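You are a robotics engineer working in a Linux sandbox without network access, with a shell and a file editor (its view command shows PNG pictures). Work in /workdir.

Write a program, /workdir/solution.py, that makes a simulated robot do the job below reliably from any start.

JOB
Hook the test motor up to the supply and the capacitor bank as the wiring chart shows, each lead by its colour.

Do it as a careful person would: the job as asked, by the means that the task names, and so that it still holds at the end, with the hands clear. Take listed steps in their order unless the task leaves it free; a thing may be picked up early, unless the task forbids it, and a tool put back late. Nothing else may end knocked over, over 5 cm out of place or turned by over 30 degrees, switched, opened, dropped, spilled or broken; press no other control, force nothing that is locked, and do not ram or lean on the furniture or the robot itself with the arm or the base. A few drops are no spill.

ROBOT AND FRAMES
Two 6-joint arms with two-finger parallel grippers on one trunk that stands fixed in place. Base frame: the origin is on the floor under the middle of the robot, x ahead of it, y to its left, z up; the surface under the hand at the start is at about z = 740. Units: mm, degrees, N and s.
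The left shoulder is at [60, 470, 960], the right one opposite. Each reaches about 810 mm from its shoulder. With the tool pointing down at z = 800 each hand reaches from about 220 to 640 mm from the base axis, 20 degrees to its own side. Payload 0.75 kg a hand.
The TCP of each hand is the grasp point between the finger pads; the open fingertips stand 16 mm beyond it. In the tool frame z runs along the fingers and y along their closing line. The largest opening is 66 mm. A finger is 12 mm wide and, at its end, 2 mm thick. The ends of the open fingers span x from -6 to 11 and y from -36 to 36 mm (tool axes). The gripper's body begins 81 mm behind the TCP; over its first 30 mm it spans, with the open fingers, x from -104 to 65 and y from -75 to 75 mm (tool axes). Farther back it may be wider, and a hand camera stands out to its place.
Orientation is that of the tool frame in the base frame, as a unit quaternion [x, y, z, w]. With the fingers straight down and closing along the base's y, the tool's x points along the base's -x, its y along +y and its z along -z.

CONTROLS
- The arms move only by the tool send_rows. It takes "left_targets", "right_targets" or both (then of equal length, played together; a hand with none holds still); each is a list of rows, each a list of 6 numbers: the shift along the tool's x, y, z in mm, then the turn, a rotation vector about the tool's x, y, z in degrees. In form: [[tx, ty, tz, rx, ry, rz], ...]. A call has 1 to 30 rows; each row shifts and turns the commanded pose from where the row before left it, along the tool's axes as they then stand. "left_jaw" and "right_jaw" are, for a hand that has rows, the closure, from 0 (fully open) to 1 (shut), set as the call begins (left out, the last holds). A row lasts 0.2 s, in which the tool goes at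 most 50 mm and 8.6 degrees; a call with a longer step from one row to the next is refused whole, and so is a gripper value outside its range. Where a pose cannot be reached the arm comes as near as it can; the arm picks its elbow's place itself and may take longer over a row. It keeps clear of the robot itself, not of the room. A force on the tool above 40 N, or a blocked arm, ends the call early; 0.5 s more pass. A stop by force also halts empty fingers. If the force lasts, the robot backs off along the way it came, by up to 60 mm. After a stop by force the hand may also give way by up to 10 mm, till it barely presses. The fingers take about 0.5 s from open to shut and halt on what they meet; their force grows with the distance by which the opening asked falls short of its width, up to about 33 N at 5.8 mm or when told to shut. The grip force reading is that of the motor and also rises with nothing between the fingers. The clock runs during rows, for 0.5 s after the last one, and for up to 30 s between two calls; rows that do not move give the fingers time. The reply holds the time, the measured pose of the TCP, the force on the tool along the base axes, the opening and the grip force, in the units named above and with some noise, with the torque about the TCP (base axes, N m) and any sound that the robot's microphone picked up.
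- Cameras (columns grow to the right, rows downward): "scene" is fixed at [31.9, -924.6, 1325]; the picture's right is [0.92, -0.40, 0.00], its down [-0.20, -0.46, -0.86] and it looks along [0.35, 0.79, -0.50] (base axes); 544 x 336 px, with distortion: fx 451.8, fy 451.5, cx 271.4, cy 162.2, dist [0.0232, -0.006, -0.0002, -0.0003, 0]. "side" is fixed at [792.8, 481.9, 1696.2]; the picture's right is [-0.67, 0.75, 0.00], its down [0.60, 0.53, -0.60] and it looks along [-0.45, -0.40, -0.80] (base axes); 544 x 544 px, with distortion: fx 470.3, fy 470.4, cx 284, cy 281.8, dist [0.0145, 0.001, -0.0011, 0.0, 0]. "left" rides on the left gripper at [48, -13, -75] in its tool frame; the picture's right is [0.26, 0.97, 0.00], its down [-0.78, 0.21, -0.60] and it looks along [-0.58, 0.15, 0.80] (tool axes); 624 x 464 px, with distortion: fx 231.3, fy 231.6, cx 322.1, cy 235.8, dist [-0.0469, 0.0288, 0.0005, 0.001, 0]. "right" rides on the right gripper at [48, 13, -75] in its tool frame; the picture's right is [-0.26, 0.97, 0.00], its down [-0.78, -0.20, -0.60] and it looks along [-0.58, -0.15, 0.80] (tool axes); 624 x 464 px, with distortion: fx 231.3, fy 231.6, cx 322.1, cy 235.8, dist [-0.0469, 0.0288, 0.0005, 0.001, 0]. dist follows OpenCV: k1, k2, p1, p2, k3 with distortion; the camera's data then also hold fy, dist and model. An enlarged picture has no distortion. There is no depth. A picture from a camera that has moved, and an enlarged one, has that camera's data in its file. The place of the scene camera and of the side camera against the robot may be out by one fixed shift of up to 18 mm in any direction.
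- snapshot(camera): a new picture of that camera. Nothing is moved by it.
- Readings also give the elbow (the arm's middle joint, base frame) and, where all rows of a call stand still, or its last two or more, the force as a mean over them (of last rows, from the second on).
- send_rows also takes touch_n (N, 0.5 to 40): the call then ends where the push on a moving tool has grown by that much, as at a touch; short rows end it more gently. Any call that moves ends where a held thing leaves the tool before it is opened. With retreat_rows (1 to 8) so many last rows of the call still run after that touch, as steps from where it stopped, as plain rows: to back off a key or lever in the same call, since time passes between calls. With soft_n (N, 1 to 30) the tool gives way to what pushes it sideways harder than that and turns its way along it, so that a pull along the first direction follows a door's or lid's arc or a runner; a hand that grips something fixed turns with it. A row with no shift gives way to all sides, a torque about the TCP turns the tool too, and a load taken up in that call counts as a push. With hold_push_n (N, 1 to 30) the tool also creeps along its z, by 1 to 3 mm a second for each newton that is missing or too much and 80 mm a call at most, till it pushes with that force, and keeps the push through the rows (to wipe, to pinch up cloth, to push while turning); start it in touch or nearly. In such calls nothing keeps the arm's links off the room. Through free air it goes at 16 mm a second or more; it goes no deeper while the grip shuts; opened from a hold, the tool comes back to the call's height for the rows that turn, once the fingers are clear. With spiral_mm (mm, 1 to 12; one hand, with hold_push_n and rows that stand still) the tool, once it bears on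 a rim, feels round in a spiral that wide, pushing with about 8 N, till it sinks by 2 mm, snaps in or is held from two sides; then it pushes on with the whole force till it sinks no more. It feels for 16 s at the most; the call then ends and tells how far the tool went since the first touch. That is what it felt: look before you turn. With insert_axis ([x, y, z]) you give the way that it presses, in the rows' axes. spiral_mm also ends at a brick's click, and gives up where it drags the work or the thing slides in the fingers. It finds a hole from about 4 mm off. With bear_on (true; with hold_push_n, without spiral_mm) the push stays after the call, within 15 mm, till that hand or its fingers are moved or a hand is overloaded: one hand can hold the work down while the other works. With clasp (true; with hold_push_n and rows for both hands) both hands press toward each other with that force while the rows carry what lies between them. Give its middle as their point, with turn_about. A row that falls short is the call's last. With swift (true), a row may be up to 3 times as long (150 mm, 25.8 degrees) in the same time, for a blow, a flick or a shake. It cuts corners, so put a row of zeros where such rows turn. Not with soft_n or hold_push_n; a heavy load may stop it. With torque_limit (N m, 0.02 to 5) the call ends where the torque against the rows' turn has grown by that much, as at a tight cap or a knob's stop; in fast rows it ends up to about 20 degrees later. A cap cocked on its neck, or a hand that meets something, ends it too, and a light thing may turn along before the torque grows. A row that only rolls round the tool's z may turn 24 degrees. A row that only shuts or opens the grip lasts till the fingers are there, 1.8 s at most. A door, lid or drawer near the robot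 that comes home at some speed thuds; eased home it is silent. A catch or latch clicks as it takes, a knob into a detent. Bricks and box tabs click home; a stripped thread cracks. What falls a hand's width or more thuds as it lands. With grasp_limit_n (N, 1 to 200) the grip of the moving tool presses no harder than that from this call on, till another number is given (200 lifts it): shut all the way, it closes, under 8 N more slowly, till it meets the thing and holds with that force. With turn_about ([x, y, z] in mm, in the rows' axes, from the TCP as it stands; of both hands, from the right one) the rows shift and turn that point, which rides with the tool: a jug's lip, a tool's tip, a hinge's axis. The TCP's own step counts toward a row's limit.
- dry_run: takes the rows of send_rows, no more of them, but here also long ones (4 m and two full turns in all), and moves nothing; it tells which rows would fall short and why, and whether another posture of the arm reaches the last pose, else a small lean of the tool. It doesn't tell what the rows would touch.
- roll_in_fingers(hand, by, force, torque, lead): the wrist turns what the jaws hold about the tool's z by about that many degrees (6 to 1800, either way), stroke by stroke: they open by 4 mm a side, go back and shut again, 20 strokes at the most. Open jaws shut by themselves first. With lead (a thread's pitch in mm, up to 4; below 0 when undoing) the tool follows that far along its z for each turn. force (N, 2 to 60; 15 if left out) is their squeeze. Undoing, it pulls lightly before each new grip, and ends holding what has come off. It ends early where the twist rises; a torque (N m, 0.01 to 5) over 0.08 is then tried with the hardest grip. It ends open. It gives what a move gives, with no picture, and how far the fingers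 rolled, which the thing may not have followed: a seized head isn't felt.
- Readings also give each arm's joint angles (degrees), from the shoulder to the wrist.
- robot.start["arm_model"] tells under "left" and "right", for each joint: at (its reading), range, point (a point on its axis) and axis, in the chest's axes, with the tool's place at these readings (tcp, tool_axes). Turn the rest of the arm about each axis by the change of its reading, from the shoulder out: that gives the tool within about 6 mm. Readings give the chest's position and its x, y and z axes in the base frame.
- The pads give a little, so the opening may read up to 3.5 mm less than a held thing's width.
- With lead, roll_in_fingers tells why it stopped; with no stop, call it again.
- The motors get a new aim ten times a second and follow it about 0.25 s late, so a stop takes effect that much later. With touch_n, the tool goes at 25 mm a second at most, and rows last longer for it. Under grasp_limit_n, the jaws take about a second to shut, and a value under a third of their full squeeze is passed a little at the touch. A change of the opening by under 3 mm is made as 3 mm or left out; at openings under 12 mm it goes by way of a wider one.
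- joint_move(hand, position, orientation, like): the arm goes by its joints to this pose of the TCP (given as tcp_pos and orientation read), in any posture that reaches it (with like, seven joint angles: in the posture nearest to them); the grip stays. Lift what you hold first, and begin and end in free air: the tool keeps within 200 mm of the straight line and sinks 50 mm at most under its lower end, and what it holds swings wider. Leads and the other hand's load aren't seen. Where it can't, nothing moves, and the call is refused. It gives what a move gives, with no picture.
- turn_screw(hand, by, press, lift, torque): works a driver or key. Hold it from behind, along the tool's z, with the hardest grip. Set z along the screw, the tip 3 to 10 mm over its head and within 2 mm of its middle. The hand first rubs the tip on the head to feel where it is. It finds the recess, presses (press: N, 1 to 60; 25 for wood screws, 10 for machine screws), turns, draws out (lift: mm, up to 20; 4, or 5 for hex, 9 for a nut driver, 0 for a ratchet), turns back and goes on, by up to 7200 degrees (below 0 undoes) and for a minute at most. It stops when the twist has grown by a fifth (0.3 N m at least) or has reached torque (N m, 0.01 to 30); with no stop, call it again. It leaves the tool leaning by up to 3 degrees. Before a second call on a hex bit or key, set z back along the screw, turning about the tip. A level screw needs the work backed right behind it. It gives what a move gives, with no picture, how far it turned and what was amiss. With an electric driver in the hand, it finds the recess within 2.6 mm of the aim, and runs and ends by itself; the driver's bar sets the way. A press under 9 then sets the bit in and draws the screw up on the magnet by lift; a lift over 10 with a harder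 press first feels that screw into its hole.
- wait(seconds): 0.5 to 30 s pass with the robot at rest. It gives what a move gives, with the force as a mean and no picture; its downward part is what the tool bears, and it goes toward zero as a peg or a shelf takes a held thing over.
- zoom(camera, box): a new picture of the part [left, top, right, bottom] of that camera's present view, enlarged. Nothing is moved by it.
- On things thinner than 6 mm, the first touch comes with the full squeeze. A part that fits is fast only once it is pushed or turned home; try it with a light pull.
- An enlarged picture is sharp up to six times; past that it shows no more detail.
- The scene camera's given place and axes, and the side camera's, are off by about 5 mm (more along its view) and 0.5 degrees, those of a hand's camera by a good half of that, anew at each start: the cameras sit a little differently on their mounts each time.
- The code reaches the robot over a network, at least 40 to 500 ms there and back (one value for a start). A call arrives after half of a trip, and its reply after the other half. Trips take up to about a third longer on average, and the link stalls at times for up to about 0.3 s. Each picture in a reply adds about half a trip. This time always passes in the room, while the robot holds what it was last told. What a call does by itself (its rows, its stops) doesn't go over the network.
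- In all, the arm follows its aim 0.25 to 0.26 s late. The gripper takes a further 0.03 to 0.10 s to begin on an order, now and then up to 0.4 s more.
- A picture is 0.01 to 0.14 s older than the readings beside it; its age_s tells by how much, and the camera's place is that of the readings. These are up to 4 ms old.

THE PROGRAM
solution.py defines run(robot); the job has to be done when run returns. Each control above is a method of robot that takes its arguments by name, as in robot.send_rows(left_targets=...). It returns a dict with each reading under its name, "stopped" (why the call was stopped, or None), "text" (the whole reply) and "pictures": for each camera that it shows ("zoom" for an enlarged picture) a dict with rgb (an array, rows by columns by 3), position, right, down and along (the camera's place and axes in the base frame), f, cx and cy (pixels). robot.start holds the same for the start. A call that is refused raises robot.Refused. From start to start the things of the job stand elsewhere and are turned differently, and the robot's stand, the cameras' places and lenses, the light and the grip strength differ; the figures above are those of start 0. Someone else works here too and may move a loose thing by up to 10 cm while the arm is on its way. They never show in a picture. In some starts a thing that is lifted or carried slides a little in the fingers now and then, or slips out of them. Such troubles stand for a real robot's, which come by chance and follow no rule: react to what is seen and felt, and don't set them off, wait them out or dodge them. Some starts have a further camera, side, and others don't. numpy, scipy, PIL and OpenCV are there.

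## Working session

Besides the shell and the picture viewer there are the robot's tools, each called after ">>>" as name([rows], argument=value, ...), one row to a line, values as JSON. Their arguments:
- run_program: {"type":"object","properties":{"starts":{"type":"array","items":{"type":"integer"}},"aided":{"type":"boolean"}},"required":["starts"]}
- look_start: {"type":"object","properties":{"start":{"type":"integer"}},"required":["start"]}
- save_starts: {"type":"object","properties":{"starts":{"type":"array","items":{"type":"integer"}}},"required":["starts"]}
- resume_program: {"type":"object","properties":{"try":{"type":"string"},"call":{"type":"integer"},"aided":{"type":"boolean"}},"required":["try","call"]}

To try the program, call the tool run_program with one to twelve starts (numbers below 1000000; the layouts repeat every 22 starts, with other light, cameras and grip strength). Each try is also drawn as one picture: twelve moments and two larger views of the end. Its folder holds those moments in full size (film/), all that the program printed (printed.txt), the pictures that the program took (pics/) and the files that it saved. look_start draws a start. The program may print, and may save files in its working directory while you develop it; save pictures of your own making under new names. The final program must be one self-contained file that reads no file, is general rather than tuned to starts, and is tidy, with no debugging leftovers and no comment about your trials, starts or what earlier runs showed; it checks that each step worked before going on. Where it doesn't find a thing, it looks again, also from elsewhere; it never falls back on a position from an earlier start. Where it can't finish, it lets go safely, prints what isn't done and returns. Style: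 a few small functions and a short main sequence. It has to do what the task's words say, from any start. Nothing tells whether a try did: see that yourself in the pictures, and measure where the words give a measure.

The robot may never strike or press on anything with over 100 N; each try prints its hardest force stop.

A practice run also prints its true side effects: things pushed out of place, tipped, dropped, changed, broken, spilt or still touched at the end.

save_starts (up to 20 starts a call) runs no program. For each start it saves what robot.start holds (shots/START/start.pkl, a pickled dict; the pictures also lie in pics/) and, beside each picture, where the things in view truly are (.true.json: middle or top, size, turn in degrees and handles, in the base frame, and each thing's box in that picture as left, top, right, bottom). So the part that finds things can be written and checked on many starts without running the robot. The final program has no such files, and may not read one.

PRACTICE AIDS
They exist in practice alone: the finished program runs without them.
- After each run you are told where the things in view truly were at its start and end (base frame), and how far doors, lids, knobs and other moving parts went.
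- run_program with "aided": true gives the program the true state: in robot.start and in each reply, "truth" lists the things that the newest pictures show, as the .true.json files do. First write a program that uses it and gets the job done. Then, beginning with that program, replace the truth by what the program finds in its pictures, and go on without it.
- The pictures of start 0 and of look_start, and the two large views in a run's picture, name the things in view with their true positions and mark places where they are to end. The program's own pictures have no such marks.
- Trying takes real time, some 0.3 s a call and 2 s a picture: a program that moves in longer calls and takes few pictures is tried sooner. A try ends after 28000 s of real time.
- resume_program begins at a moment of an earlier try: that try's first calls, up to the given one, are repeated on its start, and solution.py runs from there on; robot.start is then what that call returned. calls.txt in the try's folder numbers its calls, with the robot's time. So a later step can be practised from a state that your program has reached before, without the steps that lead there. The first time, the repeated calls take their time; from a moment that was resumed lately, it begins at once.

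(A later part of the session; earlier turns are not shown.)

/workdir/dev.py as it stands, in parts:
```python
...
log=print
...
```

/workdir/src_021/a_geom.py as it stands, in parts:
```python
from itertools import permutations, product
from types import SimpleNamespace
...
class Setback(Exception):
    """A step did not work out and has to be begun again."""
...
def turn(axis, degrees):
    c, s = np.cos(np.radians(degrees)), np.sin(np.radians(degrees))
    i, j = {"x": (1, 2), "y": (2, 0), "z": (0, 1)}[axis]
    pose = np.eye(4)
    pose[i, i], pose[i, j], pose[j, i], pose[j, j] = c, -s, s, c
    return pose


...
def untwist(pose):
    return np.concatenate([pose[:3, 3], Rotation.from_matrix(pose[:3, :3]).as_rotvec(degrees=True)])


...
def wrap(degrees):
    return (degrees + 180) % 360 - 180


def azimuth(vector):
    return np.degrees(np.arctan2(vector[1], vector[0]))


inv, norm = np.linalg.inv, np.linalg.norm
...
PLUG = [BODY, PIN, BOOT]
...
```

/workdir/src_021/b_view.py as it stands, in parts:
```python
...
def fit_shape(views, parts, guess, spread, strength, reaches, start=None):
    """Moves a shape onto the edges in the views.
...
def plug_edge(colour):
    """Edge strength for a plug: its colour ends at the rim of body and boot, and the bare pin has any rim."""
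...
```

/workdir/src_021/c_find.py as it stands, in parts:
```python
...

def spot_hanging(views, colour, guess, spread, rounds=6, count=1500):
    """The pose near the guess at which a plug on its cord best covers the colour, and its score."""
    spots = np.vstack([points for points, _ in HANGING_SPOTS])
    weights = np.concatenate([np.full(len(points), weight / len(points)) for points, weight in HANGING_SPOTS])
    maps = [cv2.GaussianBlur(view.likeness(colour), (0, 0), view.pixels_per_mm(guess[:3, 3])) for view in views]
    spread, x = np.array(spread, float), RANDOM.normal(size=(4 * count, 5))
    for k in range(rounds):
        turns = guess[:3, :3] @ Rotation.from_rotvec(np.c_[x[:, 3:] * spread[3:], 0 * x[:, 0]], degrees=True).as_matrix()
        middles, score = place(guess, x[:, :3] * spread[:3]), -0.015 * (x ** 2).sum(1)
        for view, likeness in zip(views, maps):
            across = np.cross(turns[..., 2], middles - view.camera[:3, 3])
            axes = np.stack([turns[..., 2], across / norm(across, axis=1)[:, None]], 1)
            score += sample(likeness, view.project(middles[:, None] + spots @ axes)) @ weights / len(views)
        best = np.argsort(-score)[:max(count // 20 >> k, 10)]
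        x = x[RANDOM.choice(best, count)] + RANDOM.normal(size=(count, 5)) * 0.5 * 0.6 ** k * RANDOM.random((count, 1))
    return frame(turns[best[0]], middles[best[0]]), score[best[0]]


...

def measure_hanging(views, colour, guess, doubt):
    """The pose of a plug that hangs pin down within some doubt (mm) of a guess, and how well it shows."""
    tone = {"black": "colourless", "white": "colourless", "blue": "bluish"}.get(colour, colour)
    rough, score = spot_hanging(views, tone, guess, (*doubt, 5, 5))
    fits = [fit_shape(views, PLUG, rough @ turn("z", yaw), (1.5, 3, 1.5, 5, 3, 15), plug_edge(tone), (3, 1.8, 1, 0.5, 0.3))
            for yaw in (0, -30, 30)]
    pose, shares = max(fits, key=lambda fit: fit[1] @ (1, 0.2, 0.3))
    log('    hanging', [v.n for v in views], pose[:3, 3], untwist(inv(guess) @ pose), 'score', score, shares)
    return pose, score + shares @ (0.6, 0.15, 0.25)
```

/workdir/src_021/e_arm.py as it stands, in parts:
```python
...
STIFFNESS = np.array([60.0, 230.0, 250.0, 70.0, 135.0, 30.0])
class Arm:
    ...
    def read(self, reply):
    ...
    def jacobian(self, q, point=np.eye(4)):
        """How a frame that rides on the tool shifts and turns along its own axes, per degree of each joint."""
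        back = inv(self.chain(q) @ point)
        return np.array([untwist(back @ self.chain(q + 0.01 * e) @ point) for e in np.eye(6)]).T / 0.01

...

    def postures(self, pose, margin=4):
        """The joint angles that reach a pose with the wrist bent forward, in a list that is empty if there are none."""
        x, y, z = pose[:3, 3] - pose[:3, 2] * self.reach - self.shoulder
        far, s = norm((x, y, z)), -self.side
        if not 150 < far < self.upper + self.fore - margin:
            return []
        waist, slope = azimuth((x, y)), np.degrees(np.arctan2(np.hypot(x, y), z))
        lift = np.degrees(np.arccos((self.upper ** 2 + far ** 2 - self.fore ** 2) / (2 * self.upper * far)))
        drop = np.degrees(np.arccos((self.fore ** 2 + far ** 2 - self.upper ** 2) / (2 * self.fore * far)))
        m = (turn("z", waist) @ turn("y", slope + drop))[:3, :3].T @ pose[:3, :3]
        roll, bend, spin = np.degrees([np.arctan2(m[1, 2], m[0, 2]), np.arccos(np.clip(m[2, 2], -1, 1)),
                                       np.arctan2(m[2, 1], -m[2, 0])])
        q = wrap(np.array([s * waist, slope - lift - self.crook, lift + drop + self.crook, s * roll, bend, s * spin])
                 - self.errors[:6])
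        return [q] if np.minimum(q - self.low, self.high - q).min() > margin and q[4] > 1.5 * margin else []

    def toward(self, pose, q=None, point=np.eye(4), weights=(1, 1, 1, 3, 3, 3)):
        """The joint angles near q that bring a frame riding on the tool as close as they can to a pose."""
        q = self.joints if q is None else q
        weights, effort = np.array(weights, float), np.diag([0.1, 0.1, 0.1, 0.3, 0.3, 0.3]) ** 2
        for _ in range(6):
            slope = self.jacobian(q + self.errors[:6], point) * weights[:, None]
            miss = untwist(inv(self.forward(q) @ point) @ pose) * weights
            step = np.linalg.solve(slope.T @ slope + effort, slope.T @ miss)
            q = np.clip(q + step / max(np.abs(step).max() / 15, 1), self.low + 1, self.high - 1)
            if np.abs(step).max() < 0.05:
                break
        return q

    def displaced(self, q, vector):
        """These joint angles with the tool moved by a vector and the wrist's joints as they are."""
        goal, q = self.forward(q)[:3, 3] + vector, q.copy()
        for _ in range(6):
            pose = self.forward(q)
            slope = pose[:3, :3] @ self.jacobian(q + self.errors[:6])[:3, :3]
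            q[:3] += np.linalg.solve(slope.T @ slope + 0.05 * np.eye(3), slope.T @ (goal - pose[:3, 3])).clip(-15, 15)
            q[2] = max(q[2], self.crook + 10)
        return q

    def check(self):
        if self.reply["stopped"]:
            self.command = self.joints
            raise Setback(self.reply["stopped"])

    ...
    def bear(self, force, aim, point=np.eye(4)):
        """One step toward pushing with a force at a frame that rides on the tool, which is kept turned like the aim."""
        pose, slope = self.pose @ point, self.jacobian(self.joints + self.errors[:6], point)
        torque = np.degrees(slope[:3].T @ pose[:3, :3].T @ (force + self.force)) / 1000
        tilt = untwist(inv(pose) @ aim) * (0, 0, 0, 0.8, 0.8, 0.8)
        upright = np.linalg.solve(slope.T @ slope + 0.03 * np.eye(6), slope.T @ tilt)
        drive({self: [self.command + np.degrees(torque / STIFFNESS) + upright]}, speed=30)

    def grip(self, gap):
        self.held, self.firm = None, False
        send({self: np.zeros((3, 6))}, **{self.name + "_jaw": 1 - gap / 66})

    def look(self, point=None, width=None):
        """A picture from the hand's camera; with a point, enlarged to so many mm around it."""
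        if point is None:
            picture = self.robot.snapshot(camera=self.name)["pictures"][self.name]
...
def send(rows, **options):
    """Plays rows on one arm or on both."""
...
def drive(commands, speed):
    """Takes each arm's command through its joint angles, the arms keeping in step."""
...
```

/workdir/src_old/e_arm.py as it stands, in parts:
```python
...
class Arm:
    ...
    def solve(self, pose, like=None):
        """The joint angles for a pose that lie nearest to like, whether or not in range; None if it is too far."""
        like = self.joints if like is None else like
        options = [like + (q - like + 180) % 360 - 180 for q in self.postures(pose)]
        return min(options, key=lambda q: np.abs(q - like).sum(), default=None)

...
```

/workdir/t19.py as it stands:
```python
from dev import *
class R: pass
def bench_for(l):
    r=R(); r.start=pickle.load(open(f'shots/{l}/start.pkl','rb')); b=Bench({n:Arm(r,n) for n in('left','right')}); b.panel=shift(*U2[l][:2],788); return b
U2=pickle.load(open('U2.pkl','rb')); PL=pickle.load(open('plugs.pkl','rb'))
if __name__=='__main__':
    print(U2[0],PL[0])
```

View /workdir/runs/021_start28/film.png

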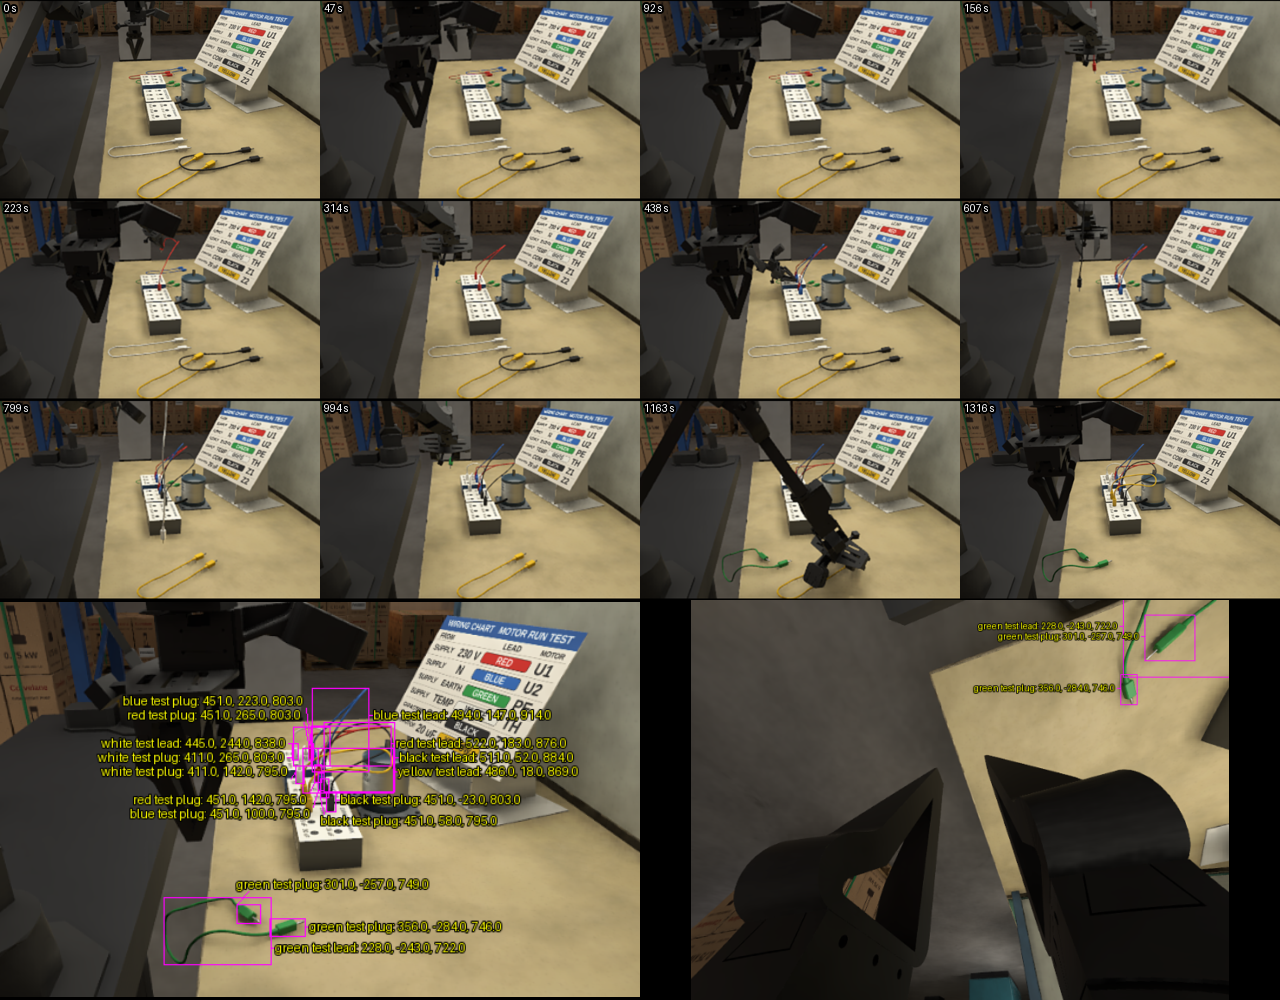

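```bash
cd /workdir && python3 t42.py 021 2>&1 | cut -c1-170 | head -80; cat t42.py t45.py t44.py | head -70
```

```text
021_start26
red U1       0 v33   h -1.1 -4.1 -2.1 |o -2.0  0.1 |f -4.8 -0.8  5.4   6s |p   25 -4.2 -1.4 11.0 SNAP
red 230 V    0 v37   h -2.0 -2.0 -0.2 |o -0.5  0.0 |f -1.4  0.0  9.2   6s |p   20 -0.8  0.1 14.5 SNAP
blu U2      10 v70   h -0.5 -1.2  0.1 |o -1.0 -0.6 |f -1.5  0.4 12.4  11s
blu N       10 v74   h  0.5 -3.0 -0.8 |o -1.6 -1.0 |f -2.5  0.7  7.6   7s |p   25 -1.9  1.0 13.7 SNAP
whi TH       0 v94   h -6.1 -2.3 -3.3 |o -1.7 -1.0 |f  1.2  0.7  7.5   6s |p   32  4.9 -0.1 14.2
whi TH       0 v101  h  0.4 -0.8 -6.1 |o -0.8 -1.5 |f -1.7  0.2  7.1   6s |p   29 -0.4 -0.8 12.7 SNAP
whi TEMP     0 v105  h  0.5 -0.8 -2.5 |o -1.5  0.4 |f -1.1 -0.2  6.8   5s |p   32  1.4  0.6 14.7 SNAP
yel Z2     -40 v126  h -2.8 -0.8  1.1 |o -1.4 -0.2 |f -3.5 -1.3  2.1  18s
yel Z2     -40 v137  h  2.3 -4.6  1.3 |o -1.5  0.8 |f -6.4  1.2  9.0  14s |p 36.5 -4.1  3.0 16.0
yel Z2     -40 v148  h -2.0  0.7  4.8 |o -2.0 -0.1 |f -3.9  1.1  8.4  14s |p   25 -0.8  0.9 15.2 SNAP
yel 20 uF    0 v152  h -3.3 -3.4  1.4 |o -2.1 -0.3 |f -1.8  0.1  6.5  11s |p   25 -1.6 -0.8 13.1 SNAP
gre PE       0 v168  h  2.5 -4.6 14.6 |o -1.3  0.4 |f -3.1  1.5  4.3  11s |p 36.5 -5.1 -6.0 14.5
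gre PE       0 v182  h  5.6 -7.0 -4.6 |o -1.2 -0.4 |f -7.4  0.6  5.1  18s |p 36.5 -9.3 -1.8 10.4
gre PE       0 v186  h 11.9-10.6-10.6 |o -3.8  0.7 |f -6.6  0.3  6.2  12s |p 36.5 -7.0 -0.5  5.2
gre PE       0 v190  h 10.4-12.4 -8.1 |o  1.6 -0.3 |f  1.9 -6.4  0.2  17s
021_start28
red U1      50 v34   h -0.9 -0.4 -0.6 |o -1.1 -1.1 |f -4.6  0.0  8.6  10s |p   20 -1.8 -0.5 15.3 SNAP
red 230 V    0 v38   h -0.3 -1.4  2.4 |o -2.2 -0.2 |f -2.4  0.5  9.5   4s |p   20 -0.3  1.2 13.5 SNAP
blu U2      40 v53   h  0.3 -1.2  1.2 |o -1.5 -0.4 |f -3.7 -0.4 14.5  12s
blu N        0 v57   h -3.8 -1.4 -0.8 |o -1.2 -1.1 |f -8.0  2.5  0.5  18s
blu N        0 v61   h -3.9 -1.6  1.6 |o -4.1 -0.5 |f -2.9  0.6  9.3   6s |p   25 -1.0  1.1 15.0 SNAP
bla Z1      10 v134  h -2.7  0.9  2.0 |o -1.5  0.2 |f  0.5 -4.3  1.8  18s
bla Z1      10 v138  h -4.1  0.5 -4.0 |o -3.4 -0.8 |f -2.7 -0.0  8.3   6s |p   20 -2.5  0.9 15.3 SNAP
bla COM      0 v142  h  0.7 -0.9 -0.2 |o -2.6  0.6 |f -3.3  0.5  8.7   6s |p   25 -2.7 -0.2 14.0 SNAP
whi TH      40 v158  h  1.2  1.1 -0.5 |o -2.6 -1.5 |f -4.2  0.5  8.1  14s |p   25 -1.2  0.0 15.5 SNAP
whi TEMP     0 v162  h -0.3  0.6 -2.7 |o -1.5 -0.7 |f -2.5  0.2  7.5   6s |p   29  0.8  1.5 15.3 SNAP
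yel Z2       0 v192  h -0.3  0.1 -0.9 |o -2.0  0.3 |f -1.4  0.4  8.0  10s |p   20 -0.8  0.8 14.3 SNAP
yel 20 uF    0 v196  h -0.5 -1.6 -0.4 |o -1.9  0.1 |f -2.8  0.8  9.4   7s |p   20 -2.7  0.4 13.7 SNAP
021_start33
red U1      20 v33   h -1.7  0.1 -0.7 |o -0.9 -2.3 |f -2.9  0.1 13.4  13s
red 230 V    0 v37   h -0.5 -2.6 -0.9 |o -1.3 -0.3 |f -2.0 -0.3 14.0   9s
blu U2      10 v52   h -0.4 -3.7 -2.3 |o -0.2 -0.5 |f -2.7  0.2  7.5   9s |p   32 -0.6 -0.8 14.3 SNAP
blu N        0 v56   h -2.4 -2.0  0.0 |o -1.5 -0.2 |f -1.8 -0.4  9.0   3s |p   20 -0.7  0.2 14.1 SNAP
bla Z1      10 v192  h  1.9  0.3  0.4 |o -1.2  0.3 |f -7.6-10.7  0.6  18s
bla Z1      10 v196  h  1.5  0.4  0.9 |o -2.9  0.1 |f -3.2  0.4  8.2  10s |p   20 -2.7  0.3 14.8 SNAP
bla COM      0 v200  h -2.3 -4.4 -1.9 |o -1.1 -0.3 |f -3.8 -0.1  6.6  14s |p   32 -1.7 -0.9 14.9 SNAP
whi TH      20 v234  h -1.1 -1.2  1.0 |o -1.6 -0.2 |f -4.1  0.5  6.3   8s |p 36.5 -3.9  0.3  6.7
whi TH      50 v238  h -0.6 -1.6  2.6 |o -0.7  0.5 |f -1.7 -0.1  7.6   9s |p   20  0.1 -0.4 13.6 SNAP
whi TEMP     0 v242  h  2.0 -3.6-10.5 |o -1.4  0.3 |f -7.0 -0.1  1.6  18s
whi TEMP     0 v246  h  1.9 -4.6  0.0 |o -4.9 -3.2 |f -2.6-11.9  0.1  18s
whi TEMP     0 v250  h  1.6 -4.8 -0.7 |o  0.9 -0.1 |f -3.1  0.3  6.5  14s |p 36.5 -3.3  0.1  7.5
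whi TEMP     0 v254  h  2.6 -4.9 -0.6 |o -1.9  0.7 |f -8.4 -0.4  5.6  18s |p 36.5-10.5  0.4 11.4
gre PE      10 v276  h -3.7 -4.2 -0.4 |o -1.5 -0.9 |f-12.2  4.2 14.2   6s |p 36.5-11.5  3.4 15.0
gre PE      10 v280  h  0.5 -9.1 -0.8 |o -2.8 -0.3 |f -4.4 -5.9  9.2  18s |p 36.5 -4.4 -6.1  9.5
gre PE      10 v284  h -2.9-15.6 -2.8 |o  1.2 -0.4 |f -2.3  7.6  3.1  18s
gre PE      10 v288  h  0.4-16.9 -0.3 |o -2.2  1.4 |f -2.2 -3.6  1.4  18s
gre PE      10 v295  h  0.3 -2.3 -6.2 |o -2.5 -0.3 |f -2.1 -0.4  8.3   6s |p   20 -1.6 -0.8 13.4 SNAP
gre EARTH    0 v299  h -0.4  1.7  0.2 |o -1.1 -0.8 |f -8.7 -7.9  4.7  18s |p 36.5-11.2 -1.2 21.9
yel Z2      10 v324  h  1.2  0.3 -0.1 |o -1.3  0.4 |f -0.5  0.1  7.5  10s |p   25 -0.3  0.4 14.0 SNAP
yel 20 uF    0 v328  h -1.8 -1.5  3.3 |o -1.9 -1.1 |f -2.3  0.1  8.2   9s |p   20 -1.8 -0.1 13.0 SNAP
021_start66
red U1       0 v32   h  1.7  1.0 -1.7 |o -1.5  0.0 |f -3.5 -0.2  8.7   8s |p   32 -2.8 -0.4 14.7 SNAP
red 230 V    0 v36   h  1.8  1.4  1.5 |o -1.8  0.1 |f -2.3  0.3 13.5  10s
blu U2      10 v69   h  1.5 -0.3 -3.0 |o -1.5 -0.7 |f -1.5 -0.1 13.5  10s
blu N        0 v73   h -0.0  0.5 -1.4 |o -1.5 -0.5 |f -3.4  0.4 10.0   7s |p   20 -2.5  1.1 15.0 SNAP
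whi TH      50 v97   h -1.7  2.2 -1.5 |o -3.3  0.3 |f -6.6 -1.1  8.9  10s |p 36.5 -6.0 -1.4  9.7
whi TH      50 v101  h -0.6  1.4  0.8 |o -3.7  0.1 |f -8.4 -0.6  5.5  13s |p 36.5 -7.9 -1.1  6.4
whi TH      50 v105  h  0.7  0.8  2.1 |o  2.2  0.3 |f  0.9 -3.0  4.7  18s |p 36.5  1.0 -3.1  4.8
whi TH      50 v109  h  0.9 -0.9  7.1 |o -2.1  1.1 |f -0.6 -5.2  3.2  18s
whi TH      50 v119  h  2.6 -0.1  5.8 |o -1.2 -0.2 |f -0.6 -2.5  6.0  17s |p 36.5 -0.4 -3.1  8.0
whi TH      50 v123  h  2.2 -2.3  1.7 |o -4.4 -0.3 |f-10.8 -0.6  9.5  10s |p 36.5 -9.3 -0.9 11.4
whi TH      50 v134  h -3.1 -0.5  1.9 |o -2.2 -0.0 |f -1.7 -0.9  9.1  18s |p 36.5  0.2 -0.6  9.7
whi TH      50 v138  h -3.6 -1.1 -2.2 |o -3.4 -0.5 |f -5.4 -0.7  5.2   9s |p   29  0.9 -1.1 16.4 SNAP
whi TEMP    60 v142  h -1.0  0.3 -4.5 |o -2.1  1.0 |f -0.3  0.3  7.8  10s |p   25  0.3  0.4 15.1 SNAP
gre PE      40 v155  h -0.5 -0.4 -1.1 |o -1.6  0.3 |f -4.4 -0.9  8.9   9s |p 36.5 -3.3 -1.3 10.6
gre EARTH   40 v159  h -2.1 -2.2 -1.9 |o -1.0 -0.1 |f -1.8 -0.1  8.8   6s |p   25 -1.2 -0.1 15.0 SNAP
yel Z2     -20 v181  h -1.0  2.3  3.9 |o -0.9 -0.5 |f -4.0  0.9 10.3   7s |p   29 -1.7  0.6 16.4 SNAP
yel 20 uF  -60 v185  h  0.7  0.1 -2.2 |o -1.3  0.3 |f -2.3  1.6  9.5  18s |p   20 -2.2  1.6 13.5 SNAP
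import re,sys,glob,numpy as np
def vec(l,k=0): return np.array(re.findall(r'\[(.*?)\]',l)[k].split(),float)
for f in sorted(glob.glob(f'runs/{sys.argv[1]}_*/log.txt')):
    print(f[5:-8]); row=None; col=''
    for l in list(open(f))+['CHECKPOINT x']:
        if l.startswith(('CHECK','  over')) and row: print(row+last); row=None
        if l.startswith('CHECK'): col=l.split()[1]
        if l.startswith('  carry'): s=l[8:l.index('[')].strip(); yaw=l.split()[-2]
        if l.startswith('  held'): h=vec(l); hn=l.split()[1]
        if l.startswith('  over'): o=vec(l); t=float(l.split()[-1]); row=f'{col[:3]} {s:6}{yaw:>4} v{hn:4} h{h[0]:5.1f}{h[2]:5.1f}{h[4]:5.1f} |o{o[0]:5.1f}{o[1]:5.1f}'; last=''
        if l.startswith('  felt'): o=vec(l); row+=f' |f{o[0]:5.1f}{o[1]:5.1f}{o[2]:5.1f} {float(l.split("]")[-1].split()[0])-t:3.0f}s'
        if l.startswith('  press'): o=vec(l); last=f' |p{l.split()[1]:>5}{o[0]:5.1f}{o[1]:5.1f}{o[2]:5.1f}'+(' SNAP' if 'snap' in l else '')
from t19 import *
import re
for l in range(22):
    t=json.load(open(glob.glob(f'shots/{l}/pics/*scene*.true.json')[0])); t=t if isinstance(t,list) else t.get('things',t)
    out=[]
    for c in 'red blue green white black'.split():
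        m=[np.array(x['centre']) for x in t if x['name'].startswith(c) and 'lead' in x['name']]; p=[np.array(x['centre']) for x in t if x['name'].startswith(c) and 'plug' in x['name']]
        out.append(round(norm((m[0]-np.mean(p,0))[:2])) if m and len(p)==2 else None)
    print(l,out,end=' | ')
print()
def vec(l,k=0): return np.array(re.findall(r'\[(.*?)\]',l)[k].replace(',',' ').split(),float)
A=[];B=[]
for f in sorted(glob.glob('runs/021_*/log.txt')):
    run=f[5:-8]; b=bench_for(int(run[9:])%22)
    for l in open(f):
        if l.startswith('  carry'): yaw=float(l.split()[-2])
        if l.startswith('  aim'): n=int(l.split()[1])
        if l.startswith('  over'): o=vec(l); w=None
        if 'went since' in l: w=vec(l)
        if l.startswith('  felt') and w is not None:
            d=pickle.load(open(f'runs/{run}/views/{n:03d}.pkl','rb')); a=b.arms[d['arm']]; e=vec(l); r=np.radians(yaw)
            W=np.array([-(np.cos(r)*w[0]+np.sin(r)*w[1]),-np.sin(r)*w[0]+np.cos(r)*w[1]])
            s=(e-o)[:2]-W
            if norm(W)<1.6: continue
            J=np.degrees(a.jacobian(d['q'],inv(CATCH)@shift(0,0,28))[:3]); M=-(J[:2]*J[2])/STIFFNESS/1000
            A.append(M);B.append(s)
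A=np.array(A);B=np.array(B); print(len(A), b.arms['left'].high, b.arms['left'].low)
k=np.linalg.lstsq(A.sum(2).reshape(-1,1),B.ravel(),rcond=None)[0]; print('one gain',k,(B-A.sum(2)*k).std(0),B.std(0))
X=A.reshape(-1,6); k=np.linalg.solve(X.T@X+0.02*np.eye(6),X.T@B.ravel()+0.02*k); print(k,(B-A@k).std(0),(B-A@k).mean(0))
print(np.c_[B,A.sum(2)*5,A@k][::2])
import re,sys,glob,numpy as np
def vec(l,k=0): return np.array(re.findall(r'\[(.*?)\]',l)[k].replace(',',' ').split(),float)
out=[]
for f in sorted(glob.glob(f'runs/{sys.argv[1]}_*/log.txt')):
    for l in open(f):
        if l.startswith('  carry'): s=l[8:l.index('[')].strip(); yaw=float(l.split()[-2])
        if l.startswith('  over'): o=vec(l); t=float(l.split()[-1]); w=None
        if 'went since' in l: w=vec(l); side=l.split()[2][0]
        if l.startswith('  felt'):
            e=vec(l); a=np.radians(yaw); 
            if w is None: continue
            x=-(np.cos(a)*w[0]+np.sin(a)*w[1]); y=-np.sin(a)*w[0]+np.cos(a)*w[1]
            out.append(f'{f[14:16]} {side} {s:5} o{o[0]:5.1f}{o[1]:5.1f}{o[2]:5.1f} w{x:5.1f}{y:5.1f}{-w[2]:5.1f} f{e[0]:5.1f}{e[1]:5.1f}{e[2]:5.1f} r{e[3]:4.1f}{e[4]:5.1f} F{vec(l,1)}')
print('\n'.join(out[:200:2]))
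```

```bash
cd /workdir && python3 - <<'E'
import re
def sub(f,a,b):
    s=open(f).read(); assert s.count(a)==1,(f,a,s.count(a)); open(f,'w').write(s.replace(a,b))
sub('src/a_geom.py','from itertools import','from contextlib import suppress\nfrom itertools import')
# --- arm
s=open('src/e_arm.py').read()
i,j=s.index('    def postures('),s.index('    def toward(')
s=s[:i]+'''    def solve(self, pose):
        """The joint angles for a pose with the wrist bent forward, whether or not the arm can take them."""
        x, y, z = pose[:3, 3] - pose[:3, 2] * self.reach - self.shoulder
        far, s = np.clip(norm((x, y, z)), 120, self.upper + self.fore - 0.1), -self.side
        waist, slope = azimuth((x, y)), np.degrees(np.arctan2(np.hypot(x, y), z))
        lift = np.degrees(np.arccos((self.upper ** 2 + far ** 2 - self.fore ** 2) / (2 * self.upper * far)))
        drop = np.degrees(np.arccos((self.fore ** 2 + far ** 2 - self.upper ** 2) / (2 * self.fore * far)))
        m = (turn("z", waist) @ turn("y", slope + drop))[:3, :3].T @ pose[:3, :3]
        roll, bend, spin = np.degrees([np.arctan2(m[1, 2], m[0, 2]), np.arccos(np.clip(m[2, 2], -1, 1)),
                                       np.arctan2(m[2, 1], -m[2, 0])])
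        return wrap(np.array([s * waist, slope - lift - self.crook, lift + drop + self.crook, s * roll, bend, s * spin])
                    - self.errors[:6])

    def postures(self, pose, margin=4):
        """The joint angles that reach a pose with a margin to all limits, in a list that is empty if there are none."""
        q, far = self.solve(pose), norm(pose[:3, 3] - pose[:3, 2] * self.reach - self.shoulder)
        free = min((q - self.low).min(), (self.high - q).min(), q[4] / 1.5, self.upper + self.fore - far, far - 150)
        return [q] if free > margin else []

'''+s[j:]
s=s.replace("            q[2] = max(q[2], self.crook + 10)\n","            q[1:3] = np.clip(q[1:3], (self.low[1] + 4, self.crook + 10), self.high[1:3] - 4)\n")
s=s.replace('''    def check(self):''','''    def give(self, point):
        """How far a point that rides on the tool yields for each newton with which it is pushed up."""
        slope = np.degrees((self.pose @ point)[:3, :3] @ self.jacobian(self.joints + self.errors[:6], point)[:3])
        return slope @ (slope[2] / STIFFNESS) / 1000

    def check(self):''')
s=s.replace('''        drive({self: [self.command + np.degrees(torque / STIFFNESS) + upright]}, speed=30)
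''','''        with suppress(Setback):
            drive({self: [self.command + np.degrees(torque / STIFFNESS) + upright]}, speed=30)
''')
s=s.replace('''    def grip(self, gap):
        self.held, self.firm = None, False
        send({self: np.zeros((3, 6))}, **{self.name + "_jaw": 1 - gap / 66})
''','''    def grip(self, gap):
        self.held, self.firm = None, False
        for _ in range(3):
            with suppress(Setback):
                return send({self: np.zeros((3, 6))}, **{self.name + "_jaw": 1 - gap / 66})
        raise Setback("the fingers are held up")
''')
open('src/e_arm.py','w').write(s)
# --- hanging
s=open('src/c_find.py').read()
i=s.index('def measure_hanging(')
s=s[:i]+'''def measure_hanging(views, colour, guess, doubt):
    """The pose of a plug that hangs pin down within some doubt (mm) of a guess, and how well it shows."""
    tone = {"black": "dark", "white": "colourless", "blue": "bluish"}.get(colour, colour)
    rough, score = spot_hanging(views, tone, guess, (*doubt, 8, 8))
    edge = plug_edge(colour if colour == "black" else tone)
    fits = [fit_shape(views, PLUG, rough @ turn("z", yaw), (3, 3, 3, 5, 5, 15), edge, (3, 1.8, 1, 0.5, 0.3)) for yaw in (0, -30, 30)]
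    pose, shares = max(fits, key=lambda fit: fit[1] @ (1, 0.2, 0.3))
    log('    hanging', [v.n for v in views], pose[:3, 3], untwist(inv(guess) @ pose), 'score', score, shares)
    return pose, score + shares @ (0.6, 0.15, 0.25)
'''
s=s.replace("def spot_hanging(views, colour, guess, spread, rounds=6, count=1500)","def spot_hanging(views, colour, guess, spread, rounds=7, count=2500)")
open('src/c_find.py','w').write(s)
E
python3 - <<'E'
import os; os.chdir('/workdir')
from t19 import *
b=bench_for(0); a=b.arms['left']; print(a.low,a.high,a.crook,a.upper,a.fore,a.reach)
import json,glob
t=json.load(open(glob.glob('shots/0/pics/*scene*.true.json')[0])); print(type(t), (t if isinstance(t,list) else list(t.values())[0])[:3])
E
cat t19.py | head -20
```

```text
[-175. -104.    2. -175. -105. -175.] [175.  70. 178. 175. 126. 175.] 11.219535622838801 305.8748273395508 300.0037499765628 199.82006906214403
from dev import *
class R: pass
def bench_for(l):
    r=R(); r.start=pickle.load(open(f'shots/{l}/start.pkl','rb')); b=Bench({n:Arm(r,n) for n in('left','right')}); b.panel=shift(*U2[l][:2],788); return b
U2=pickle.load(open('U2.pkl','rb')); PL=pickle.load(open('plugs.pkl','rb'))
if __name__=='__main__':
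    print(U2[0],PL[0])Traceback (most recent call last):
  File "<stdin>", line 5, in <module>
TypeError: 'float' object is not subscriptable
```

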